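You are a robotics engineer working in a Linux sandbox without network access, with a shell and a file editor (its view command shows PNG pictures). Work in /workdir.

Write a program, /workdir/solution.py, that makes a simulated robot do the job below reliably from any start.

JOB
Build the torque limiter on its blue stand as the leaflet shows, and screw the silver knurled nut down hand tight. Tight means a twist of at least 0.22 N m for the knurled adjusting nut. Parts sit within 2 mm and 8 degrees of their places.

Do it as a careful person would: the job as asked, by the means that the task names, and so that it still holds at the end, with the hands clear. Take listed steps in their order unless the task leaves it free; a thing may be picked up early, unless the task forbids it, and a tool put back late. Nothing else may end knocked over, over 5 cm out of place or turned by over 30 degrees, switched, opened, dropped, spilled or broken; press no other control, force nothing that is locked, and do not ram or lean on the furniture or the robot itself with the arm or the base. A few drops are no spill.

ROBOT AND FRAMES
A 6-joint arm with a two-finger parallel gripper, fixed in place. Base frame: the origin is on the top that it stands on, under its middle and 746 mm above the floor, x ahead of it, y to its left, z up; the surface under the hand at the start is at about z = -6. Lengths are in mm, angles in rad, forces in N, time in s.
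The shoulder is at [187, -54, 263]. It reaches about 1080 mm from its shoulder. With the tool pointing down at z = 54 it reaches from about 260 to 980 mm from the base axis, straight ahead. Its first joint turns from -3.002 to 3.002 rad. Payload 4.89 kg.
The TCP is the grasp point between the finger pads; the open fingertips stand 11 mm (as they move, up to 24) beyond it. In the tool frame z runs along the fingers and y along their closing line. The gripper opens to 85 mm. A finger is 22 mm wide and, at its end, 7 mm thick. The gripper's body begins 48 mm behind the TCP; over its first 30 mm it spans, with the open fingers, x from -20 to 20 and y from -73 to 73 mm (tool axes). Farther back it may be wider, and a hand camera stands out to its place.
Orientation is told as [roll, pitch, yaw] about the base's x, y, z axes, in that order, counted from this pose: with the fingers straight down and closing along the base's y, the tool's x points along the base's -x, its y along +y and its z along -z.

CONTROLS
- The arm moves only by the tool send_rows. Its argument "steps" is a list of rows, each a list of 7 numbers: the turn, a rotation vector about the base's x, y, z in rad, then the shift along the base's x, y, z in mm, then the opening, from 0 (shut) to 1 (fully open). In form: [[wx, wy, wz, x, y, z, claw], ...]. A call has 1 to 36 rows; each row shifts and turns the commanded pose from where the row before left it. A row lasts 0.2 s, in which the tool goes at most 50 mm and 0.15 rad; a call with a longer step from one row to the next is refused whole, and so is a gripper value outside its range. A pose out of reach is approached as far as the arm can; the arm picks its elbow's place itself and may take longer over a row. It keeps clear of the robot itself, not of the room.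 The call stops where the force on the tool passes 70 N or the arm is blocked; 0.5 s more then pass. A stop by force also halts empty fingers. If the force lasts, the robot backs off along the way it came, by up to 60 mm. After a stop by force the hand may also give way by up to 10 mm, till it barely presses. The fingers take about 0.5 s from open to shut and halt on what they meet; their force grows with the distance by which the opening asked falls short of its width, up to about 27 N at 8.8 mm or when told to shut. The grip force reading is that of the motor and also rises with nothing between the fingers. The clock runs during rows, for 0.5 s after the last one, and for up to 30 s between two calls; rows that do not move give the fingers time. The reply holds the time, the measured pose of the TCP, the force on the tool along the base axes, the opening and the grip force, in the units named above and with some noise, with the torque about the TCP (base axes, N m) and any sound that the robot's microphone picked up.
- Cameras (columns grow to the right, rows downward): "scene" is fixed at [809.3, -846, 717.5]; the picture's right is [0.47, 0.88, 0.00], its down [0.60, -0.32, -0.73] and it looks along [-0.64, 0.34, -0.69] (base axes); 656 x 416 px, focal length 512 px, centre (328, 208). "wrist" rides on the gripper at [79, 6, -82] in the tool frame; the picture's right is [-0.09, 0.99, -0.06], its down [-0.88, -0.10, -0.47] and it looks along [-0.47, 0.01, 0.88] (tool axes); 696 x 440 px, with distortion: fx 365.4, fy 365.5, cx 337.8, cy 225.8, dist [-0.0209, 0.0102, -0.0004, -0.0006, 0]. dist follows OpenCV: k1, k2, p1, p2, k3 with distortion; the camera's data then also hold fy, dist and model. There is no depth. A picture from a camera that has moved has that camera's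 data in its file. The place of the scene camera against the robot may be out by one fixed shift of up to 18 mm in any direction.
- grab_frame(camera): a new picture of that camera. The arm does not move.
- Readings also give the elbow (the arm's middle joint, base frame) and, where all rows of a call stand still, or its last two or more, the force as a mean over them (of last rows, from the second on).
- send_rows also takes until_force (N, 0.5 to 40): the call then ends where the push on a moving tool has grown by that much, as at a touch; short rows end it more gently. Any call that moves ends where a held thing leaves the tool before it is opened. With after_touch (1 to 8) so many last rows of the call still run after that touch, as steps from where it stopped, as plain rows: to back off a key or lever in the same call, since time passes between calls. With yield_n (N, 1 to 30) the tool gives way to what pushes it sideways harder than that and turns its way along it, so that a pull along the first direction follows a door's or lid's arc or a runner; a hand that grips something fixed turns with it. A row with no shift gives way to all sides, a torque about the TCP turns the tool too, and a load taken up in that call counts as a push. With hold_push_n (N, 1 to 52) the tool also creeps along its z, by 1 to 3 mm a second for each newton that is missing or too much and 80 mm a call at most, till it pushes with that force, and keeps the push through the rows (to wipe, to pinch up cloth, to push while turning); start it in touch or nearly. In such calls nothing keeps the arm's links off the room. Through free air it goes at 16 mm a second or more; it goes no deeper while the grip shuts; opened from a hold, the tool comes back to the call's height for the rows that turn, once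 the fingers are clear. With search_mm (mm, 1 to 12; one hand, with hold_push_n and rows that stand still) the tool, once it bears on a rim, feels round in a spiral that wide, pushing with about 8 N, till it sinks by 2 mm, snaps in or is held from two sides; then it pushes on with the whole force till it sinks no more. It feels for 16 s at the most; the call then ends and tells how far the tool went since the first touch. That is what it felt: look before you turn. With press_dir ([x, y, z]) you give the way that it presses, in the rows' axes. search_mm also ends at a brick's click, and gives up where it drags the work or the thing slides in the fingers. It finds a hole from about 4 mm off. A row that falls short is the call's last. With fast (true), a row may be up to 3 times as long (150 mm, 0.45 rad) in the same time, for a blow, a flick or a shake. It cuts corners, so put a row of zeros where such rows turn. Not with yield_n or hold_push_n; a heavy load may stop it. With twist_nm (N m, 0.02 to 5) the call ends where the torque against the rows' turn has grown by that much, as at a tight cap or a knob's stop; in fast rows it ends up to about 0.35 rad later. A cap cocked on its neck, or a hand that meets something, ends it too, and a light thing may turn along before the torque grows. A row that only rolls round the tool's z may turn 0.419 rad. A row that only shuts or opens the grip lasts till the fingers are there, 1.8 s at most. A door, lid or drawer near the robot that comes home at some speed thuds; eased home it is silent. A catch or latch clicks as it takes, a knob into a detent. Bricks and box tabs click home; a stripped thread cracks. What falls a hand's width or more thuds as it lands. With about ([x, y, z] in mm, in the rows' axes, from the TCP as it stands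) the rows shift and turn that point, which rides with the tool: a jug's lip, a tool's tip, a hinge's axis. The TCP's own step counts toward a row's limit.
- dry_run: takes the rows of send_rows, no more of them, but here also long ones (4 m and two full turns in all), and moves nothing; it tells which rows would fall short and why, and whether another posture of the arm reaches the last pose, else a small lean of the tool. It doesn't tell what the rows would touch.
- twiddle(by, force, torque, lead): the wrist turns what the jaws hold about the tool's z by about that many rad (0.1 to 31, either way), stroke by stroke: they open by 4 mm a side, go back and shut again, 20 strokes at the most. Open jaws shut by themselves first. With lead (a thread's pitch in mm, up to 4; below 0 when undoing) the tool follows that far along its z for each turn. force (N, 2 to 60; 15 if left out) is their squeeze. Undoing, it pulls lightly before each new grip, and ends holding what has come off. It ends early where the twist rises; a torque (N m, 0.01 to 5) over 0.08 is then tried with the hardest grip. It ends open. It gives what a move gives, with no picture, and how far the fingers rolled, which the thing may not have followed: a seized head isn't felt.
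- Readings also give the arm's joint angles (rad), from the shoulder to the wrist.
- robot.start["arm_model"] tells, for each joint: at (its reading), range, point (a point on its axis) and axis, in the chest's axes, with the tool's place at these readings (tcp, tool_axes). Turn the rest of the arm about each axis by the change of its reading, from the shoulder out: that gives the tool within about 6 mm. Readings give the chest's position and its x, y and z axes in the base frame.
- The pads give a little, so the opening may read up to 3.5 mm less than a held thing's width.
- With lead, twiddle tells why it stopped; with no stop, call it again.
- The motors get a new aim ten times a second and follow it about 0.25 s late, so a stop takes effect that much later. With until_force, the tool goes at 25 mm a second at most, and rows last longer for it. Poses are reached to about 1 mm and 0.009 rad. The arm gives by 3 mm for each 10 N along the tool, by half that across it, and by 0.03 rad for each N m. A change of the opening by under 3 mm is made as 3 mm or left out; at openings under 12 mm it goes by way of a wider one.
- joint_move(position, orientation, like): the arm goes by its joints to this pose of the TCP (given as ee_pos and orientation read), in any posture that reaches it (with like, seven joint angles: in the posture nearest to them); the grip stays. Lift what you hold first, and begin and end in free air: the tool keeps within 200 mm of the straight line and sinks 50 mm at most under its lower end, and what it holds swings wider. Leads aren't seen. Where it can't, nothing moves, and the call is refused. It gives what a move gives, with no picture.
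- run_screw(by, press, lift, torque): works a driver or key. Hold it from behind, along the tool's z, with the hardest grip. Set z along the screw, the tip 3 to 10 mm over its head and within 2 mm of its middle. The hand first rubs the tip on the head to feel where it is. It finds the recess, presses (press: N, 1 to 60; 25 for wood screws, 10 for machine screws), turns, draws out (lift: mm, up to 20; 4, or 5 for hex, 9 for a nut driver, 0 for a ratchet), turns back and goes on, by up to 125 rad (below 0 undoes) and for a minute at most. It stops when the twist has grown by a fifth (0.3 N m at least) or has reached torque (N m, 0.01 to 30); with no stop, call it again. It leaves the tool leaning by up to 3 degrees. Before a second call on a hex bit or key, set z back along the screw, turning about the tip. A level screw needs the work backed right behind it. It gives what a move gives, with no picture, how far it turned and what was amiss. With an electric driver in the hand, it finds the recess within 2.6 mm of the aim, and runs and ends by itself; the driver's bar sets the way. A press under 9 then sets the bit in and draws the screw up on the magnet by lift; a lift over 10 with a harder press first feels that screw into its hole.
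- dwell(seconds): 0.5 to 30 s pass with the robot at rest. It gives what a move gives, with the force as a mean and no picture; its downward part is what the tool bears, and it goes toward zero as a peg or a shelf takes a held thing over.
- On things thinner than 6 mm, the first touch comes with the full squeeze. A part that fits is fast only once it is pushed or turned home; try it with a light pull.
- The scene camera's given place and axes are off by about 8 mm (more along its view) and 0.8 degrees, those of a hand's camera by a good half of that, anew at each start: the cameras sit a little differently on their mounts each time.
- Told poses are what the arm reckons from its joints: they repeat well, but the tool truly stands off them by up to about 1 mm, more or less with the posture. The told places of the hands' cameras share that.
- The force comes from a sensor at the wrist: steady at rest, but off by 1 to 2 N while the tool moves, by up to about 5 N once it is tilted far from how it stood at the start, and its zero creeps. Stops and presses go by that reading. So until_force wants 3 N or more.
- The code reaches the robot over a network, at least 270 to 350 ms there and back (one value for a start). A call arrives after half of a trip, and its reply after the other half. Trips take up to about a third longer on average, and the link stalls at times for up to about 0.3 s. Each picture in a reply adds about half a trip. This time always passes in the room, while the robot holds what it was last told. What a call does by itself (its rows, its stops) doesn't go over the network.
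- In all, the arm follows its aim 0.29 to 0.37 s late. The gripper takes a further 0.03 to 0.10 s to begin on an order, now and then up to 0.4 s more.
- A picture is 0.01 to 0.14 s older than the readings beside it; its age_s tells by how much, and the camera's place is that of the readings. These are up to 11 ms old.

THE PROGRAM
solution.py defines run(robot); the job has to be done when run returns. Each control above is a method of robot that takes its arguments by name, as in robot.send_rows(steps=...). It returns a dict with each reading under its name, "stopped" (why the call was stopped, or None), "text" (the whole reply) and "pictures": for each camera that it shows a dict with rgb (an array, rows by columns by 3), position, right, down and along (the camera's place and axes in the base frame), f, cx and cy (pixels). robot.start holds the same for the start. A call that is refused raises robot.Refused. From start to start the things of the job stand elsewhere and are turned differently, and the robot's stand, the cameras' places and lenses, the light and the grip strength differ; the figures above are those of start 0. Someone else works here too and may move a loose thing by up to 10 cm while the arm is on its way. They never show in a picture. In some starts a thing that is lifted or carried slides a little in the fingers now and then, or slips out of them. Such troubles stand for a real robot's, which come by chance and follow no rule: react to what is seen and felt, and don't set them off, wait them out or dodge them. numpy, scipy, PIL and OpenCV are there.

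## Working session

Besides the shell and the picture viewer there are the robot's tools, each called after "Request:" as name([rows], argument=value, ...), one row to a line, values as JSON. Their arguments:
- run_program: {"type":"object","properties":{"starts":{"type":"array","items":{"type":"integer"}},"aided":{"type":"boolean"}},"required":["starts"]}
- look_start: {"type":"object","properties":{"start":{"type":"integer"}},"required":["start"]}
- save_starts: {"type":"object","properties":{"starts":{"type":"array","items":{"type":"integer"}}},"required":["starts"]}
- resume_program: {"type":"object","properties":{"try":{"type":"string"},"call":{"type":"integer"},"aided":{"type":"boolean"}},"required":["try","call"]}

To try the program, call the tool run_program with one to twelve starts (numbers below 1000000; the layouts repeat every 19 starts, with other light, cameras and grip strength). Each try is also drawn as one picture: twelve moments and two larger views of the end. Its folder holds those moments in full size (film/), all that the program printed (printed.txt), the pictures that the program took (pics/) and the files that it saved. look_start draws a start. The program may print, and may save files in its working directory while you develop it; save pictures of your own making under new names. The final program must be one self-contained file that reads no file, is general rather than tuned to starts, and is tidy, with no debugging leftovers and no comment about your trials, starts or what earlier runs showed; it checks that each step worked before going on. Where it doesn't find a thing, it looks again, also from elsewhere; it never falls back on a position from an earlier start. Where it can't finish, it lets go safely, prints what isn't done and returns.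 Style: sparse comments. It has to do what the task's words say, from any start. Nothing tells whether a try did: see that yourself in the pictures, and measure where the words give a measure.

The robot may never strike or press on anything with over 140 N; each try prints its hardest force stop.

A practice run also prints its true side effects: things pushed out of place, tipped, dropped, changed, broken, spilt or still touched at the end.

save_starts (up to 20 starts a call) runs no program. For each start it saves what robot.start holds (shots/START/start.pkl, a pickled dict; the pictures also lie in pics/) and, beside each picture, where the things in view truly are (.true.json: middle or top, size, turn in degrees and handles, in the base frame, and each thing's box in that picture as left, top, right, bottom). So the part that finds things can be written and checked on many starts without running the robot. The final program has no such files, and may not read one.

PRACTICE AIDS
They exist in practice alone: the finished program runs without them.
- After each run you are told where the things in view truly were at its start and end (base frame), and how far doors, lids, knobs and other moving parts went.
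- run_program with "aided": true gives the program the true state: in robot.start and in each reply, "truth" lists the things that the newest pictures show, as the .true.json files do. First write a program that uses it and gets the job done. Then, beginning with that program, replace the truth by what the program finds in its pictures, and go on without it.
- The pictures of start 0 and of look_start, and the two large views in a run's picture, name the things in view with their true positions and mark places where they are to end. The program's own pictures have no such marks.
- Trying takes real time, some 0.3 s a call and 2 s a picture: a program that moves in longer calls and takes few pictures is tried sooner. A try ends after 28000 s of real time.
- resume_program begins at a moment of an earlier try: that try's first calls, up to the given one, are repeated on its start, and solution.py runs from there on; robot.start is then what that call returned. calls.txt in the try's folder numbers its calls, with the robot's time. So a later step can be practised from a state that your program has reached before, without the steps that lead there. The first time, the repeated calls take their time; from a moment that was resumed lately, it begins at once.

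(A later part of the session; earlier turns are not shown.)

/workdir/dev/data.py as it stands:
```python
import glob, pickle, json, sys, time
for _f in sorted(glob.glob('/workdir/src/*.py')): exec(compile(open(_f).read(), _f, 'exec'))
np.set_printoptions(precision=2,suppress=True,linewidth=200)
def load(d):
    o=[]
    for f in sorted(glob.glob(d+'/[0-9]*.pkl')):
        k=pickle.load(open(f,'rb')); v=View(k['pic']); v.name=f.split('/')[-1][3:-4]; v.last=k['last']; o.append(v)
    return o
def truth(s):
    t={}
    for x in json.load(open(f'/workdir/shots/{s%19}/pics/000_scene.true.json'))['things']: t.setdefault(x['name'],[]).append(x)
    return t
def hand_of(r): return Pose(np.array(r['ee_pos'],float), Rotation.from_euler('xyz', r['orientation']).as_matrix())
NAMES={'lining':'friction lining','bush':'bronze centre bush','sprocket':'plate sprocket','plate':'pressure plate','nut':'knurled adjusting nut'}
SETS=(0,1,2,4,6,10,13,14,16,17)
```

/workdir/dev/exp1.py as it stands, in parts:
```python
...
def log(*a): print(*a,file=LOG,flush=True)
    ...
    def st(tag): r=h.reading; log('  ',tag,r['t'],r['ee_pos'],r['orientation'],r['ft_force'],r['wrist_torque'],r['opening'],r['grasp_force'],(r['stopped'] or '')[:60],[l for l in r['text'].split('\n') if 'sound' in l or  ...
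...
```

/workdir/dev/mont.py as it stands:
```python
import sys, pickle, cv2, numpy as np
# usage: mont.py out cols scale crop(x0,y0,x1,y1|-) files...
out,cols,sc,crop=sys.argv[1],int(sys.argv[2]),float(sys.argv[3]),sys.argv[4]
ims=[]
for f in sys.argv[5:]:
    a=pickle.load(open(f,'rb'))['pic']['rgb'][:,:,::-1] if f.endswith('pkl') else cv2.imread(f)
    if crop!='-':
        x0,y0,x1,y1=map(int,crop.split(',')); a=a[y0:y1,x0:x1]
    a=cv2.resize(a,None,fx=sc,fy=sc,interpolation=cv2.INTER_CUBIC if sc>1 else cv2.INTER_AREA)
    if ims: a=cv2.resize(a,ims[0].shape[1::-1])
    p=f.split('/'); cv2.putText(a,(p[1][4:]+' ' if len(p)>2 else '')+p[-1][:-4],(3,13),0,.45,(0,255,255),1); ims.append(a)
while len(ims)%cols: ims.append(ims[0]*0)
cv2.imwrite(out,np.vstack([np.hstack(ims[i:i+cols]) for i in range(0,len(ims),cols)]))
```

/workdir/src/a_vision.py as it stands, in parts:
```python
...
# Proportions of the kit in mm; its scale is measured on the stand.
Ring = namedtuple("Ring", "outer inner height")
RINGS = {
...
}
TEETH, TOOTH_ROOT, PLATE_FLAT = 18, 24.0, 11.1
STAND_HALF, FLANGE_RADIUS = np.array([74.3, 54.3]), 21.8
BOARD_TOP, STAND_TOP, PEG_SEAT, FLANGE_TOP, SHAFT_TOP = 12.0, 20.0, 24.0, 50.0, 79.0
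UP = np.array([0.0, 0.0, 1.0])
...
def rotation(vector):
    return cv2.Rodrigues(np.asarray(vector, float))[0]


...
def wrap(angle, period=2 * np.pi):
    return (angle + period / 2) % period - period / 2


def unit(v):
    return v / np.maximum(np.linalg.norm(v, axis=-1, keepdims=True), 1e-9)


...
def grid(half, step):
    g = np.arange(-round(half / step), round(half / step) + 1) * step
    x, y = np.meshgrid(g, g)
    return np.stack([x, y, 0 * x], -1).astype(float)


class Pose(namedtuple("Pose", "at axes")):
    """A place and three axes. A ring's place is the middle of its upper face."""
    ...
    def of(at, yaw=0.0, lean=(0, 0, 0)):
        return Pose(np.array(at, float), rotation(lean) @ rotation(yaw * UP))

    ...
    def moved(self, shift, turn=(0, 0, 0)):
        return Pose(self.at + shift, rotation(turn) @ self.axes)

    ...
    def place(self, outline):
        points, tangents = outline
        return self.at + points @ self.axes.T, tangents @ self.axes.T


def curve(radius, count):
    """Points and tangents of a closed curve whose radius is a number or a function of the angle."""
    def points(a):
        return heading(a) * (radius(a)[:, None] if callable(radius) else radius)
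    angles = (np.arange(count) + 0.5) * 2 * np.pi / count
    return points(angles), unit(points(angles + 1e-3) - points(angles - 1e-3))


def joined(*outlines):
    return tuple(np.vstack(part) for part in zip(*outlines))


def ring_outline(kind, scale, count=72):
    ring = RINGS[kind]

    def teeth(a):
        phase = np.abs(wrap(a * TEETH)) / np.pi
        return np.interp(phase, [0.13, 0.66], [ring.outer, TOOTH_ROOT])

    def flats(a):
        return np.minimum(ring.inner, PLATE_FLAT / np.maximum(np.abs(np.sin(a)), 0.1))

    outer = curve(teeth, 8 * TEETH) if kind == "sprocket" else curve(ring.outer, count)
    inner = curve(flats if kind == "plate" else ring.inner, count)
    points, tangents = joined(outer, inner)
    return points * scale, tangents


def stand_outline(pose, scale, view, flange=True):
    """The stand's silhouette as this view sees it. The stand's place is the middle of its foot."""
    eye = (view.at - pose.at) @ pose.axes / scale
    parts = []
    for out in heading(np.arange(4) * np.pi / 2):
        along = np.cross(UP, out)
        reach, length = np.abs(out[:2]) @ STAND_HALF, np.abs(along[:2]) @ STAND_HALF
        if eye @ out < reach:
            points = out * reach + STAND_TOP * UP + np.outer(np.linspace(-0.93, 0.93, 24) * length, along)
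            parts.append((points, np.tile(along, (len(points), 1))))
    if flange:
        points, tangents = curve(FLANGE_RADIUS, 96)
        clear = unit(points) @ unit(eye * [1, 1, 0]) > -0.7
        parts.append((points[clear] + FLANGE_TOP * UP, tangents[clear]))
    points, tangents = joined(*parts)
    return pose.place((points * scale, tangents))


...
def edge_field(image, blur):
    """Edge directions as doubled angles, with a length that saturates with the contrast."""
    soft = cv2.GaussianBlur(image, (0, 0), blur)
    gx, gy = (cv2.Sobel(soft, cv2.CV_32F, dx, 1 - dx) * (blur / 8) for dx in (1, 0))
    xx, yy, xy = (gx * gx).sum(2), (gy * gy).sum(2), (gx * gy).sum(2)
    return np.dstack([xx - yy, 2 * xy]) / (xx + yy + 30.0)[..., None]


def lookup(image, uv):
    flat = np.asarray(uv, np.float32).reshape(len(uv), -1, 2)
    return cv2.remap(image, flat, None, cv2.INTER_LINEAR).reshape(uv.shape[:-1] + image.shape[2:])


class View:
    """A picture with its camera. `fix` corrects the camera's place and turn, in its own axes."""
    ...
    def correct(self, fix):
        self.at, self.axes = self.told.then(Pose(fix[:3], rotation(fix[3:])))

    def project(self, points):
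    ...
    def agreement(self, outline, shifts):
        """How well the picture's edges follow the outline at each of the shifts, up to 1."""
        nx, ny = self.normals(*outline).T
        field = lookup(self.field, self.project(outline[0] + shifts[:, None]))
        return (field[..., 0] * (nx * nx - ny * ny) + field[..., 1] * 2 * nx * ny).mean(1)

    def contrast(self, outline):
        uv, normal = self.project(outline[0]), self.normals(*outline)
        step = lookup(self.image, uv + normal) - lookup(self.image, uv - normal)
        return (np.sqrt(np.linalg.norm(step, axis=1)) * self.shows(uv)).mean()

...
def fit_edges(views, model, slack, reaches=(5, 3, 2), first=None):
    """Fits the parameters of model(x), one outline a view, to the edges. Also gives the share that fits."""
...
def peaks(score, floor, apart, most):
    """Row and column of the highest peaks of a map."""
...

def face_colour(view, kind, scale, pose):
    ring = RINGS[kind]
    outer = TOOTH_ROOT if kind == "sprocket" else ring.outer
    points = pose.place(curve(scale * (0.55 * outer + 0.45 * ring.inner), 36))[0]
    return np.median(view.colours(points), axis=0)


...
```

View /workdir/dev/m.png

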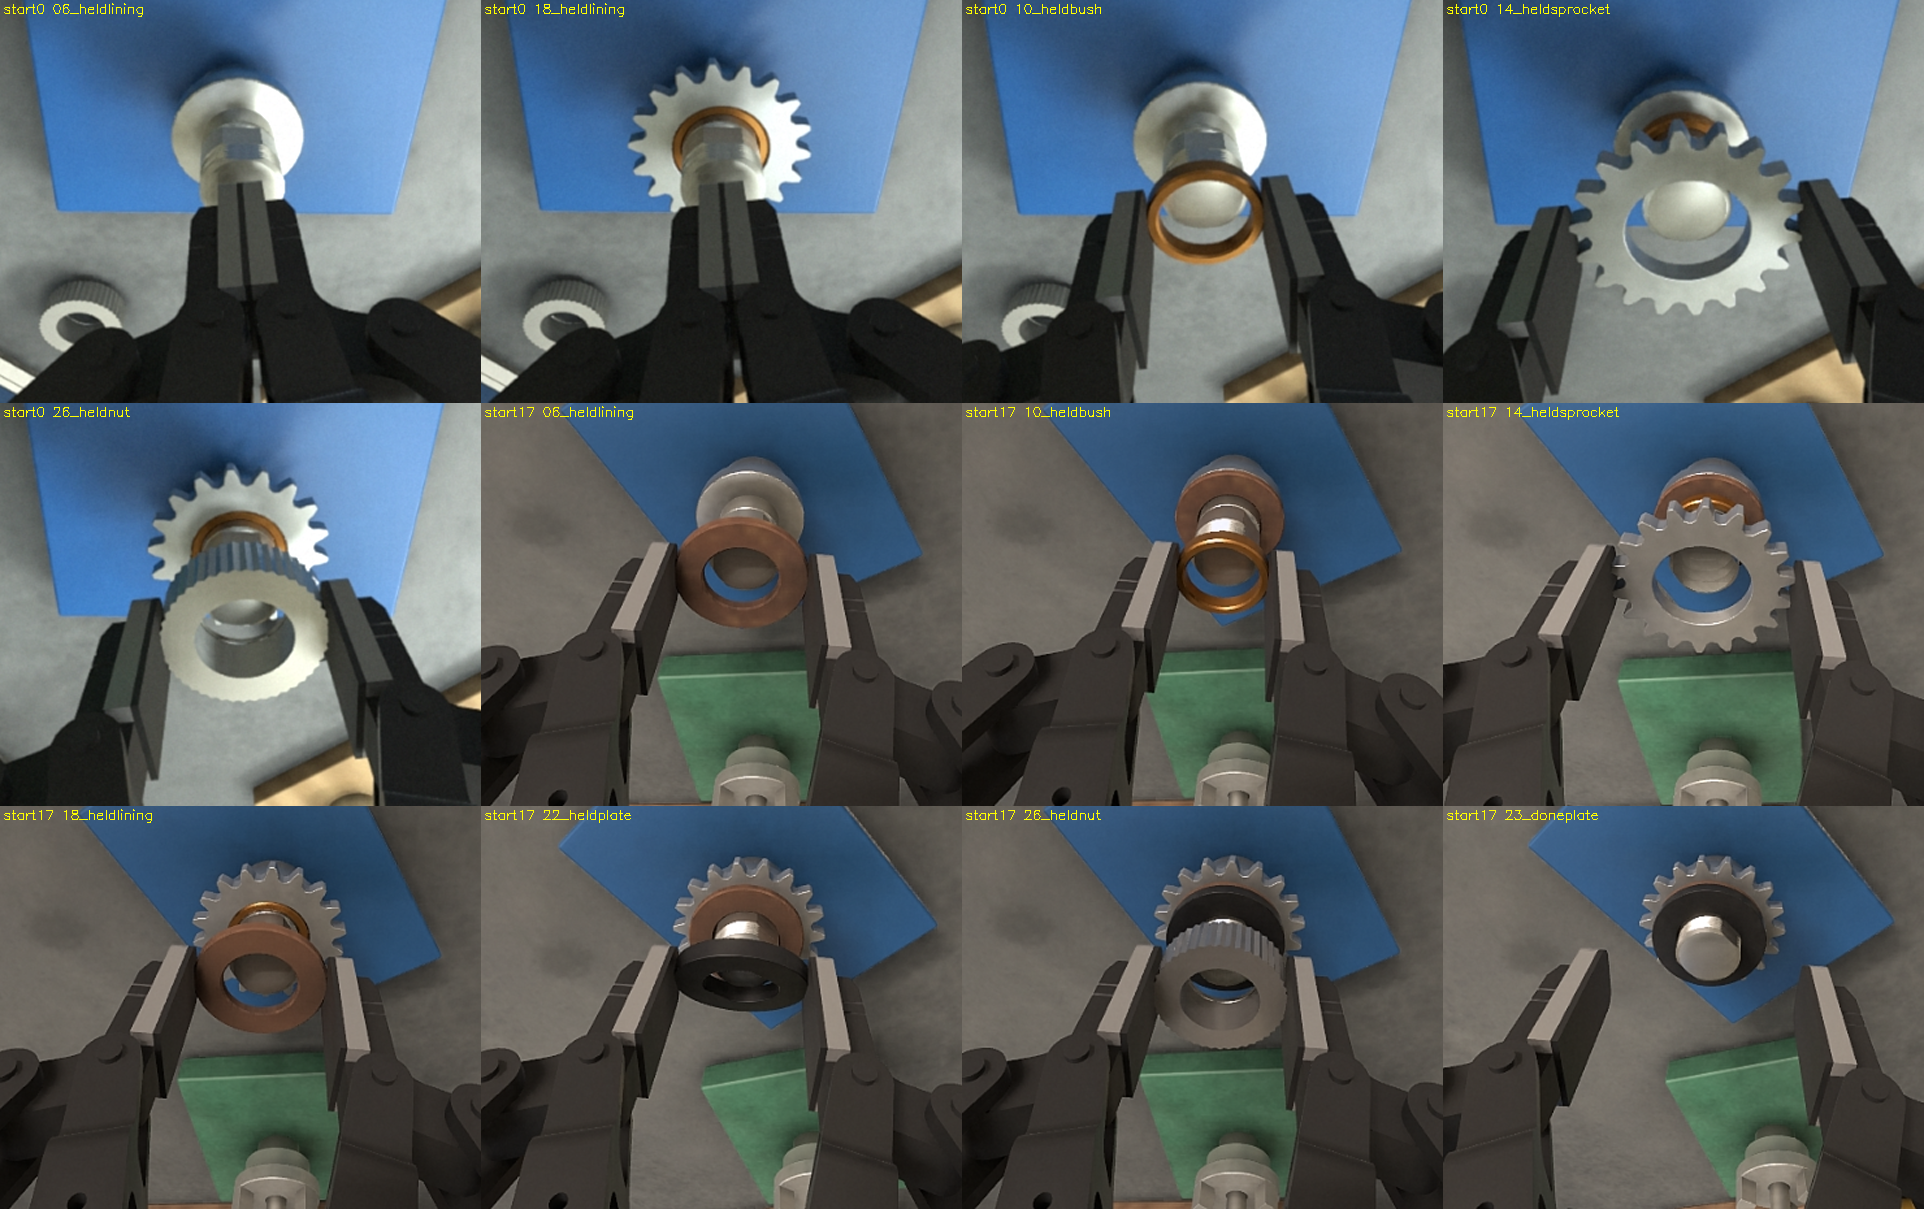

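```bash
cd /workdir && python3 - <<'E'
exec(open('dev/data.py').read())
for s in (17,0):
  prev=None
  for f in sorted(glob.glob(f'runs/007_start{s}/*.pkl')):
    k=pickle.load(open(f,'rb')); b=[(t['centre'],t['yaw'],t['size']) for t in k['last']['truth'] if t['name']=='parts board' and t['size'][0]>200]
    if b and b!=prev: print(s,f.split('/')[-1],k['last']['t'],b); prev=b
R=[]
for s in range(19):
    t=truth(s); S=t['limiter stand'][0]; sc=(S['size'][0]/150+S['size'][1]/110)/2; top=S['foot_top_z'][1]
    R.append([S['size'][2]/sc]+[(top-t[NAMES[k]][0]['foot_top_z'][i])/sc for k in ('lining','bush','sprocket','plate') for i in (0,1)]+[t[NAMES[k]][0]['size'][i]/sc for k in NAMES for i in (0,2)])
print(np.mean(R,0))
E
ls runs/007_start17/film; python3 dev/mont.py dev/m.png 4 .7 - runs/007_start17/{16,20,21,24}_*.pkl runs/007_start0/{20,21,22,24}_*.pkl
```

```text
[79.08 55.15 51.03 55.15 49.32 55.15 49.1  55.15 49.05 43.9   3.97 30.97  5.79 59.06  5.96 43.9   5.96 41.75 16.01]
00_0s.png
01_24s.png
02_41s.png
03_64s.png
04_80s.png
05_102s.png
06_115s.png
07_138s.png
08_164s.png
09_196s.png
10_260s.png
11_341s.png
```

View /workdir/dev/m.png

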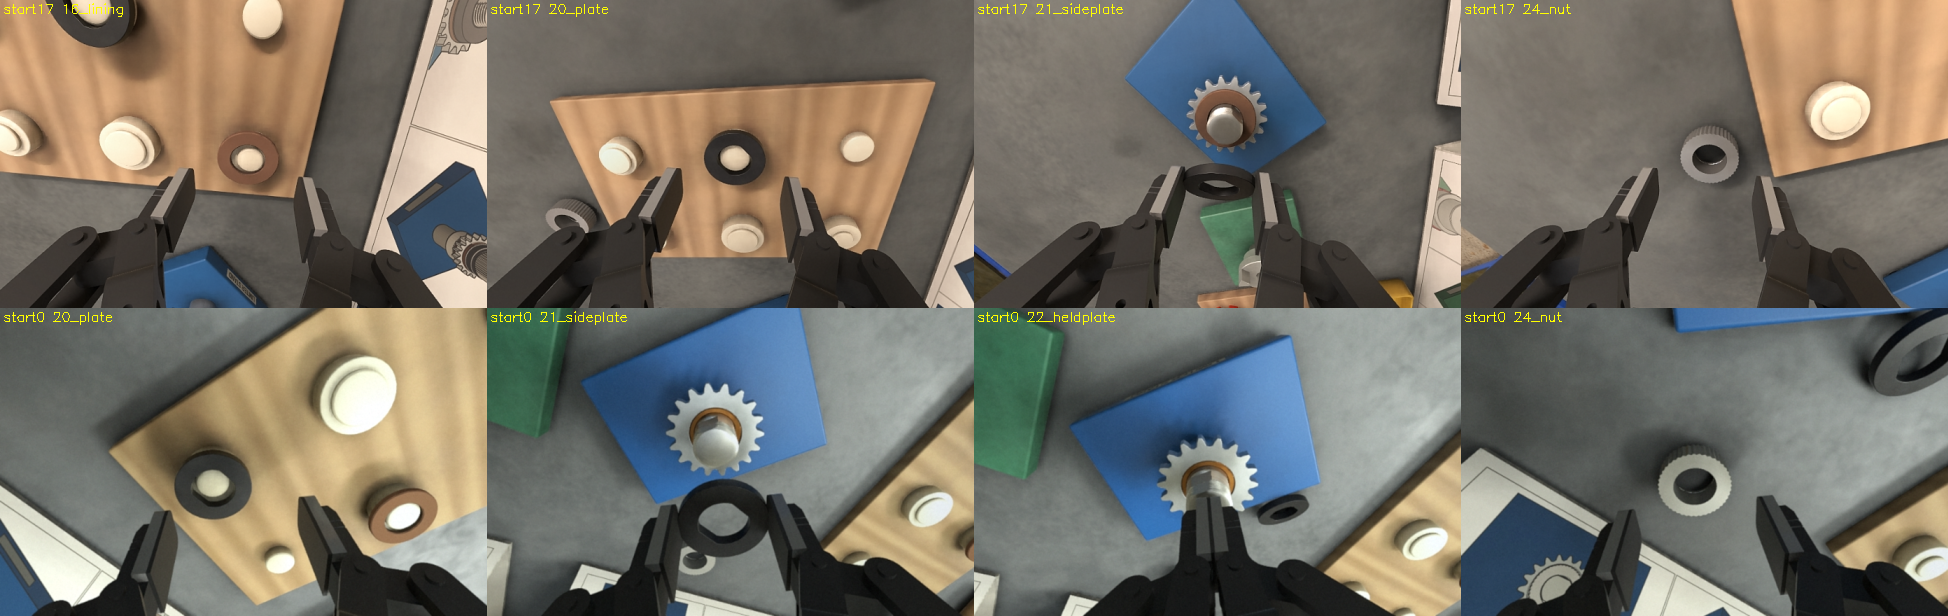

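```bash
cd /workdir && python3 - <<'E'
s=open('src/a_vision.py').read()
a=s.index('Ring = namedtuple'); b=s.index('TEETH, TOOTH_ROOT')
s=s[:a]+'''Ring = namedtuple("Ring", "outer inner height bevels")
RINGS = {
    "lining": Ring(21.9, 12.4, 4.0, (0.4, 0.5)),
    "bush": Ring(15.4, 12.3, 5.8, (0.7, 0.7)),
    "sprocket": Ring(29.6, 15.8, 6.0, None),
    "plate": Ring(21.9, 12.4, 6.0, (0.1, 0.1)),
    "nut": Ring(20.9, 12.3, 16.0, None),
}
'''+s[b:]
a=s.index('def ring_outline'); b=s.index('def stand_outline')
s=s[:a]+'''def ring_rims(kind, scale, pose, view, count=72, plain=False):
    """A ring's outer and inner edge in its own axes. Where walls and face look alike, these are its silhouette."""
    ring = RINGS[kind]

    def teeth(a):
        return np.interp(np.abs(wrap(a * TEETH)) / np.pi, [0.13, 0.66], [ring.outer, TOOTH_ROOT])

    def flats(a):
        return np.minimum(ring.inner, PLATE_FLAT / np.maximum(np.abs(np.sin(a)), 0.1))

    rims = [curve(teeth, 8 * TEETH) if kind == "sprocket" and not plain else curve(ring.outer, count),
            curve(flats if kind == "plate" and not plain else ring.inner, count)]
    eye = (view.at - pose.at) @ pose.axes / scale
    for (points, tangents), side, bevel in zip(rims, (1, -1), ring.bevels or ()):
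        wall_shows = side * (np.cross(tangents, UP) * (eye - points)).sum(1) > 0
        points[:, 2] = np.where(wall_shows, bevel - ring.height, -bevel)
    return [(points * scale, tangents) for points, tangents in rims]


'''+s[b:]
a=s.index('def face_colour')
s=s[:a]+'''def face_colours(view, kind, scale, pose, across):
    ring = RINGS[kind]
    outer = TOOTH_ROOT if kind == "sprocket" else ring.outer
    return view.colours(pose.place(curve(scale * (ring.inner + across * (outer - ring.inner)), 36))[0])


def looks_like(view, kind, scale, pose, leeway=1.0):
    r, g, b = np.median(face_colours(view, kind, scale, pose, 0.55), axis=0)
    if kind in ("lining", "bush"):
        return leeway * r > max(1.18 * g, 1.4 * b)
    if max(r / g, g / r) > 1.18 * leeway or max(r / b, b / r) > 1.4 * leeway ** 2:
        return False
    return g < 0.78 * leeway if kind == "plate" else g * leeway > 0.7


def stands_out(view, kind, scale, pose):
    """How much of the ring's face is of one colour that ends at its rims, up to 1."""
    def tone(colours):
        return np.log(np.maximum(colours, 0.02)) @ np.array([[3, 0, 0], [-3, 2, 1], [0, -2, 0]])

    face = np.median(tone(face_colours(view, kind, scale, pose, 0.55)), axis=0)
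    shares = []
    for (points, _), across, side in zip(ring_rims(kind, scale, pose, view, 36, True), (0.72, 0.35), (1, -1)):
        beyond = pose.at + (points + 3 * side * unit(points * [1, 1, 0])) @ pose.axes.T
        on, off = (np.linalg.norm(tone(colours) - face, axis=1)
                   for colours in (face_colours(view, kind, scale, pose, across), view.colours(beyond)))
        shares.append(np.clip(2 * (off - on) / (off + on + 0.1), 0, 1).mean())
    return min(shares)


def ring_candidates(view, kind, scale, bench):
    """Places where the view shows two ovals about one middle, of about this ring's size and colour."""
    ring, step = RINGS[kind], 1.25
    middle = view.at + view.axes[:, 2] * (bench - view.at[2]) / view.axes[2, 2]
    points = middle + grid(380, step) + PEG_SEAT * scale * UP
    field = edge_field(lookup(view.image, view.project(points)), 0.8)
    shapes = [(size, 1, 0) for size in (0.92, 0.97, 1.02)]
    shapes += [(0.98, squash, a) for squash in (0.6, 0.8, 1.15) for a in np.arange(6) * np.pi / 6]
    best = np.zeros(field.shape[:2], np.float32)
    for size, squash, angle in shapes:
        warp = rotation(angle * UP) @ np.diag([squash, 1, 1]) * size * scale / step
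        scores = []
        for radius in (ring.inner - 0.6,) if kind == "sprocket" else (ring.inner - 0.6, ring.outer):
            spots, tangents = (part @ warp.T for part in curve(radius, 64))
            tx, ty, _ = unit(tangents).T
            kernel = np.zeros((61, 61, 2), np.float32)
            column, row, _ = np.rint(spots + 30).astype(int).T
            np.add.at(kernel, (row, column), np.c_[ty * ty - tx * tx, -2 * tx * ty] / 64)
            scores.append(np.maximum(sum(cv2.filter2D(field[..., k], -1, kernel[..., k]) for k in (0, 1)), 0))
        best = np.maximum(best, np.sqrt(cv2.dilate(scores[0], np.ones((3, 3))) * scores[-1]))
    poses = [Pose.of(points[at]) for at in peaks(best, 0.33, 14, 25)]
    return [pose for pose in poses if looks_like(view, kind, scale, pose, 1.1)][:6]


def best_yaw(views, kind, scale, pose):
    """The pose, turned about its own axis so that the teeth or the flats match."""
    period = {"sprocket": 2 * np.pi / TEETH, "plate": np.pi}.get(kind)
    if period is None:
        return pose
    turned = [pose.moved(0, a * pose.normal) for a in np.arange(-period / 2, period / 2, 0.045)]
    return max(turned, key=lambda p: sum(v.contrast(p.place(joined(*ring_rims(kind, scale, p, v)))) for v in views))


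Fit = namedtuple("Fit", "merit pose")


def best_fit(fits):
    return max(fits, key=lambda fit: fit.merit)


def fit_ring(views, kind, scale, guesses, span, slack, tries=3):
    """The best fit of a ring within span mm of one of the guesses. Its merit goes up to 1."""
    shifts = grid(span, 0.8).reshape(-1, 3)
    ranked = []
    for guess in guesses:
        rims = [ring_rims(kind, scale, guess, view, 28, True)[kind == "sprocket":] for view in views]
        score = sum(view.agreement(guess.place(joined(*rim)), shifts) for view, rim in zip(views, rims))
        ranked.append(Fit(score.max(), guess.moved(shifts[score.argmax()])))
    fits = []
    for _, pose in sorted(ranked, key=lambda fit: -fit.merit)[:tries]:
        for reaches in ((5, 3), (2, 2)):
            start = best_yaw(views, kind, scale, pose)
            outlines = [joined(*ring_rims(kind, scale, start, view)) for view in views]
            x, share = fit_edges(views, lambda x: list(map(start.moved(x[:3], x[3:]).place, outlines)), slack, reaches)
            pose = start.moved(x[:3], x[3:])
        clear = np.mean([stands_out(view, kind, scale, pose) for view in views])
        fits.append(Fit(np.sqrt(share * clear) * any(looks_like(view, kind, scale, pose) for view in views), pose))
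    return best_fit(fits)


def fit_lying_ring(views, kind, scale, bench, near, span=4.0):
    """Fits a ring that the first view shows in the direction of `near`: flat on a known level, or else leaning."""
    ring = RINGS[kind]
    ray = (views[0].at - near) / (views[0].at - near)[2]

    def at_height(z, lean=(0, 0, 0)):
        return Pose.of(near + (bench + z * scale - near[2]) * ray, 0, lean)

    flat = best_fit(fit_ring(views, kind, scale, [at_height(level + ring.height)], span, [3, 3, 0.01, 0, 0, 0.1])
                    for level in (0, BOARD_TOP, STAND_TOP, PEG_SEAT))
    if flat.merit > 0.9:
        return flat
    guesses = []
    for lean in grid(1.0, 0.2).reshape(-1, 3):
        tilt = np.linalg.norm(lean)
        lowest = ring.outer * np.sin(tilt) + ring.height * np.cos(tilt)
        lifts = range(0, 32 if tilt < 0.3 else 22, 4 if len(views) > 1 else 12)
        guesses += [at_height(lowest + lift, lean) for lift in lifts if tilt < 1.05]
    free = fit_ring(views, kind, scale, guesses, span, [3, 3, 1, 0.1, 0.1, 0.1])
    foot = free.pose.at[2] - scale * (ring.outer * np.sin(free.pose.tilt) + ring.height * np.cos(free.pose.tilt))
    return free if free.merit > flat.merit + 0.05 and -6 < foot - bench < 40 else flat


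# ---------------------------------------------------------------- what is in the way

def raised_edges(views, middle):
    """Points around `middle`, and how surely two views show an edge there that lies higher than it."""
    points = middle + grid(70, 1.0)
    matches = []
    for rise in np.arange(1, 34, 2.5):
        a, b = (edge_field(lookup(view.image, view.project(points + rise * UP)), 1.0) for view in views)
        matches.append((a * b).sum(-1))
    return points.reshape(-1, 3), np.clip(np.max(matches, 0).ravel() - 0.15, 0, 0.4) / 0.4


def nearest_leaflet(views, point):
    """The nearest point of the bench, if any, that wide white paper covers in all these views."""
    points = point + grid(240, 4)
    masks = []
    for view in views:
        white = (view.colours(points).min(-1) > 1.25).astype(np.uint8)
        white = cv2.morphologyEx(white, cv2.MORPH_CLOSE, np.ones((3, 3)))
        masks.append(cv2.morphologyEx(white, cv2.MORPH_OPEN, np.ones((3, 3))))
    _, labels, stats, _ = cv2.connectedComponentsWithStats(masks[0] & cv2.dilate(masks[1], np.ones((17, 17))))
    paper = points[(labels > 0) & (stats[labels, cv2.CC_STAT_AREA] > 400)]
    return paper[np.linalg.norm(paper - point, axis=1).argmin()] if len(paper) else None


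def board_candidates(view, stand):
    """The middles of wide wooden patches near the stand."""
    points = stand.at + grid(520, 5) + BOARD_TOP * UP
    r, g, b = np.moveaxis(view.colours(points), -1, 0)
    wood = np.clip((r / b - 1.25) / 0.25, 0, 1) * (r > 1.05 * g) * (g > b) * (g > 0.7)
    score = cv2.GaussianBlur(wood, (0, 0), 14) * (np.linalg.norm(points - stand.at, axis=-1) < 420)
    return [points[at] for at in peaks(score, 0.2, 40, 2)]
'''
open('src/a_vision.py','w').write(s)
E
cat > dev/t4.py <<'E'
exec(open('dev/data.py').read())
cal=pickle.load(open('dev/cal.pkl','rb'))
o=[]
for s in range(39):
    d=pickle.load(open(f'shots/{s}/start.pkl','rb')); t=truth(s); S=t['limiter stand'][0]
    c=np.mean([p['centre'] for k in ('lining','bush','sprocket','plate') for p in t[NAMES[k]]],0)
    o.append([int(np.linalg.norm((p-c)[:2])) for p in board_candidates(View(d['pictures']['scene']),Pose.of([*S['centre'][:2],-4]))][:1])
print(o)
for s in SETS:
    V=load(f'runs/005_start{s}'); t=truth(s); fix,st,sc=cal[s]
    for v in V: v.correct(fix)
    dz=st.at[2]-t['limiter stand'][0]['foot_top_z'][0]
    for kind in RINGS:
        far=[v for v in V if v.name==('nutfar' if kind=='nut' else 'board')][0]; t0=time.time()
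        C=ring_candidates(far,kind,sc,st.at[2]); t1=time.time()
        T=t[NAMES[kind]][0]; c=np.array([*T['centre'][:2],T['centre'][2]+T['size'][2]/2+dz])
        F=[fit_lying_ring([far],kind,sc,st.at[2],p.at) for p in C]
        txt=' '.join(('*' if min(np.linalg.norm(p.at[:2]-q['centre'][:2]) for q in t[NAMES[kind]])<15 else '')+'%.0f'%(100*f.merit) for p,f in zip(C,F))
        g=[f.pose for p,f in zip(C,F) if np.linalg.norm(p.at[:2]-c[:2])<15]
        if not g: print(s,kind,'MISSED',txt); continue
        near=[v for v in V if v.name==kind][:1]
        sh,p=fit_lying_ring([far]+near,kind,sc,st.at[2],g[0].at)
        yaw=np.degrees(wrap(p.yaw-np.radians(T['yaw']),np.pi if kind=='plate' else np.pi/9)) if kind in('plate','sprocket') else 0
        print(s,kind[:4],(p.at-c).round(1),'t%.0f y%.1f m%.2f'%(np.degrees(p.tilt),yaw,sh),'|',txt,'%.0fs'%(time.time()-t0))
E
time python3 dev/t4.py
```

```text
[[16], [7], [34], [39], [15], [21], [19], [15], [24], [32], [492], [26], [18], [38], [41], [606], [32], [19], [26], [32], [26], [29], [39], [58], [45], [42], [598], [43], [14], [58], [25], [40], [39], [32], [12], [42], [41], [44], [31]]
0 lini [0.7 0.1 0.5] t6 y0.0 m0.80 | *89 *82 37 37 43 56 3s
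0 bush [-0.7  1.3 -0.1] t0 y0.0 m0.77 | *74 34 50 60 46 70 3s
0 spro [0.  0.8 0.1] t0 y-0.6 m0.89 | *99 0 44 0 9 40 3s
0 plat [-0.2  0.7  0.1] t0 y-1.1 m0.97 | *96 40 0 39 42 0 5s
0 nut [0.1 0.4 0.1] t0 y0.0 m1.00 | *100 93 47 65 42 0 2s
1 lini [-0.4  0.  -0.1] t0 y0.0 m0.79 | *89 *85 43 0 30 0 3s
1 bush [-0.5  0.1 -0.1] t0 y0.0 m0.86 | *76 0 33 68 0 3s
1 spro [0.4 0.5 0.1] t0 y-0.5 m0.89 | *99 42 0 26 37 0 3s
1 plat [ 0.3 -0.1  0.1] t0 y-0.7 m0.93 | *93 45 25 0 45 20 5s
1 nut [ 0.4 -0.4 -0.6] t0 y0.0 m0.96 | *100 57 49 0 42 39 3s
2 lini [ 0.  -1.3  0.9] t0 y0.0 m0.86 | *92 39 *90 0 3s
2 bush [-0.   0.3  0.8] t0 y0.0 m0.78 | *83 0 62 35 3s
2 spro [ 0.4 -0.3 -0. ] t0 y-0.4 m0.81 | *100 35 0 38 34 0 2s
2 plat [-0.1  0.  -0. ] t0 y1.1 m0.93 | *93 26 0 3s
2 nut [-0. -1.  0.] t0 y0.0 m1.00 | *100 0 41 41 47 0 3s
4 lini [ 0.6 -0.2 -0.1] t0 y0.0 m0.83 | 90 *87 *96 39 45 51 3s
4 bush [-0.5  0.  -0.2] t0 y0.0 m0.80 | 48 *81 34 47 46 69 3s
4 spro [-0.9  0.5  1.7] t1 y-0.5 m0.91 | 47 *100 29 0 0 42 2s
4 plat [ 0.1 -0.9 -0. ] t0 y-73.0 m0.91 | *96 37 32 28 40 4s
4 nut [-0.5 -0.3  0.4] t0 y0.0 m0.98 | *100 0 77 47 42 0 3s
6 lini [-0.3  0.  -0. ] t0 y0.0 m0.87 | *91 *86 48 43 44 3s
6 bush [ 0.2 -2.3 -4.3] t0 y0.0 m0.78 | *89 60 42 57 3s
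6 spro [-0.1  0.   0.1] t0 y-0.3 m0.87 | 21 *94 0 44 31 0 2s
6 plat [-0.3  0.2  0. ] t0 y-4.1 m0.86 | *87 30 32 5s
6 nut [ 0.1  0.1 -0.4] t0 y0.0 m0.98 | *100 63 44 61 45 0 3s
10 lini [-0.5 -0.1  2.3] t5 y0.0 m0.86 | *92 *89 36 0 45 48 3s
10 bush [-0.6  0.1  0.1] t0 y0.0 m0.69 | *68 40 0 35 0 14 4s
10 spro [ 0.4  0.6 -0.2] t0 y-0.1 m0.82 | 33 *100 35 43 24 30 2s
10 plat [ 0.1  0.3 -0.2] t0 y-88.7 m0.87 | *0 23 4s
10 nut [-0.1 -0.3  0.3] t0 y0.0 m1.00 | *100 0 93 0 44 48 2s
13 lini [-0.6  0.7  0.2] t0 y0.0 m0.86 | *87 *90 48 37 35 35 3s
13 bush [-0.1  0.4  0.1] t0 y0.0 m0.74 | *89 32 28 36 53 43 3s
13 spro [-0.5  0.3  0.3] t0 y-0.0 m0.85 | 56 *98 0 21 0 45 3s
13 plat [-0.3  0.3  0.3] t0 y0.7 m0.90 | *96 26 0 18 0 4s
13 nut [0.1 0.1 0.7] t0 y0.0 m1.00 | *100 0 54 0 13 0 3s
14 lini [-0.8  0.1  3.2] t4 y0.0 m0.87 | *91 *90 47 0 3s
14 bush [-0.3  0.4  0.3] t0 y0.0 m0.83 | *84 58 0 69 3s
14 spro [-0.4  0.3  0.5] t0 y-0.4 m0.83 | *99 0 42 32 0 0 3s
14 plat [-0.2  0.8  0.5] t0 y-5.7 m0.90 | *92 26 34 3s
14 nut [-2.4 -0.   0.2] t13 y0.0 m1.00 | *94 44 55 0 42 21 3s
16 lini [-0.1 -0.5  3.3] t5 y0.0 m0.90 | *92 45 *91 45 0 48 3s
16 bush [ 0.4 -0.2  0.6] t0 y0.0 m0.79 | *89 53 33 38 3s
16 spro [ 0.5 -0.   0.8] t0 y0.5 m0.84 | *99 0 28 40 34 27 2s
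16 plat [ 0.9 -0.5  0.8] t0 y-1.1 m0.93 | *92 29 5 32 0 0 5s
16 nut [-4.4 -2.9 -0. ] t39 y0.0 m1.00 | *100 44 0 0 21 17 3s
17 lini [-0.4  0.   0.1] t0 y0.0 m0.88 | *89 55 *91 35 35 3s
17 bush [-0.1  0.3  0.3] t0 y0.0 m0.83 | *88 44 49 30 3s
17 spro [-0.4  0.4  0. ] t0 y-0.0 m0.95 | 32 *100 0 33 0 35 2s
17 plat [-0.7  0.2  0. ] t0 y-69.1 m0.86 | *94 25 4s
17 nut [0.1 0.3 0.4] t0 y0.0 m1.00 | *100 0 42 0 46 41 3s
real	2m43.663s
user	2m39.875s
sys	0m0.709s
```

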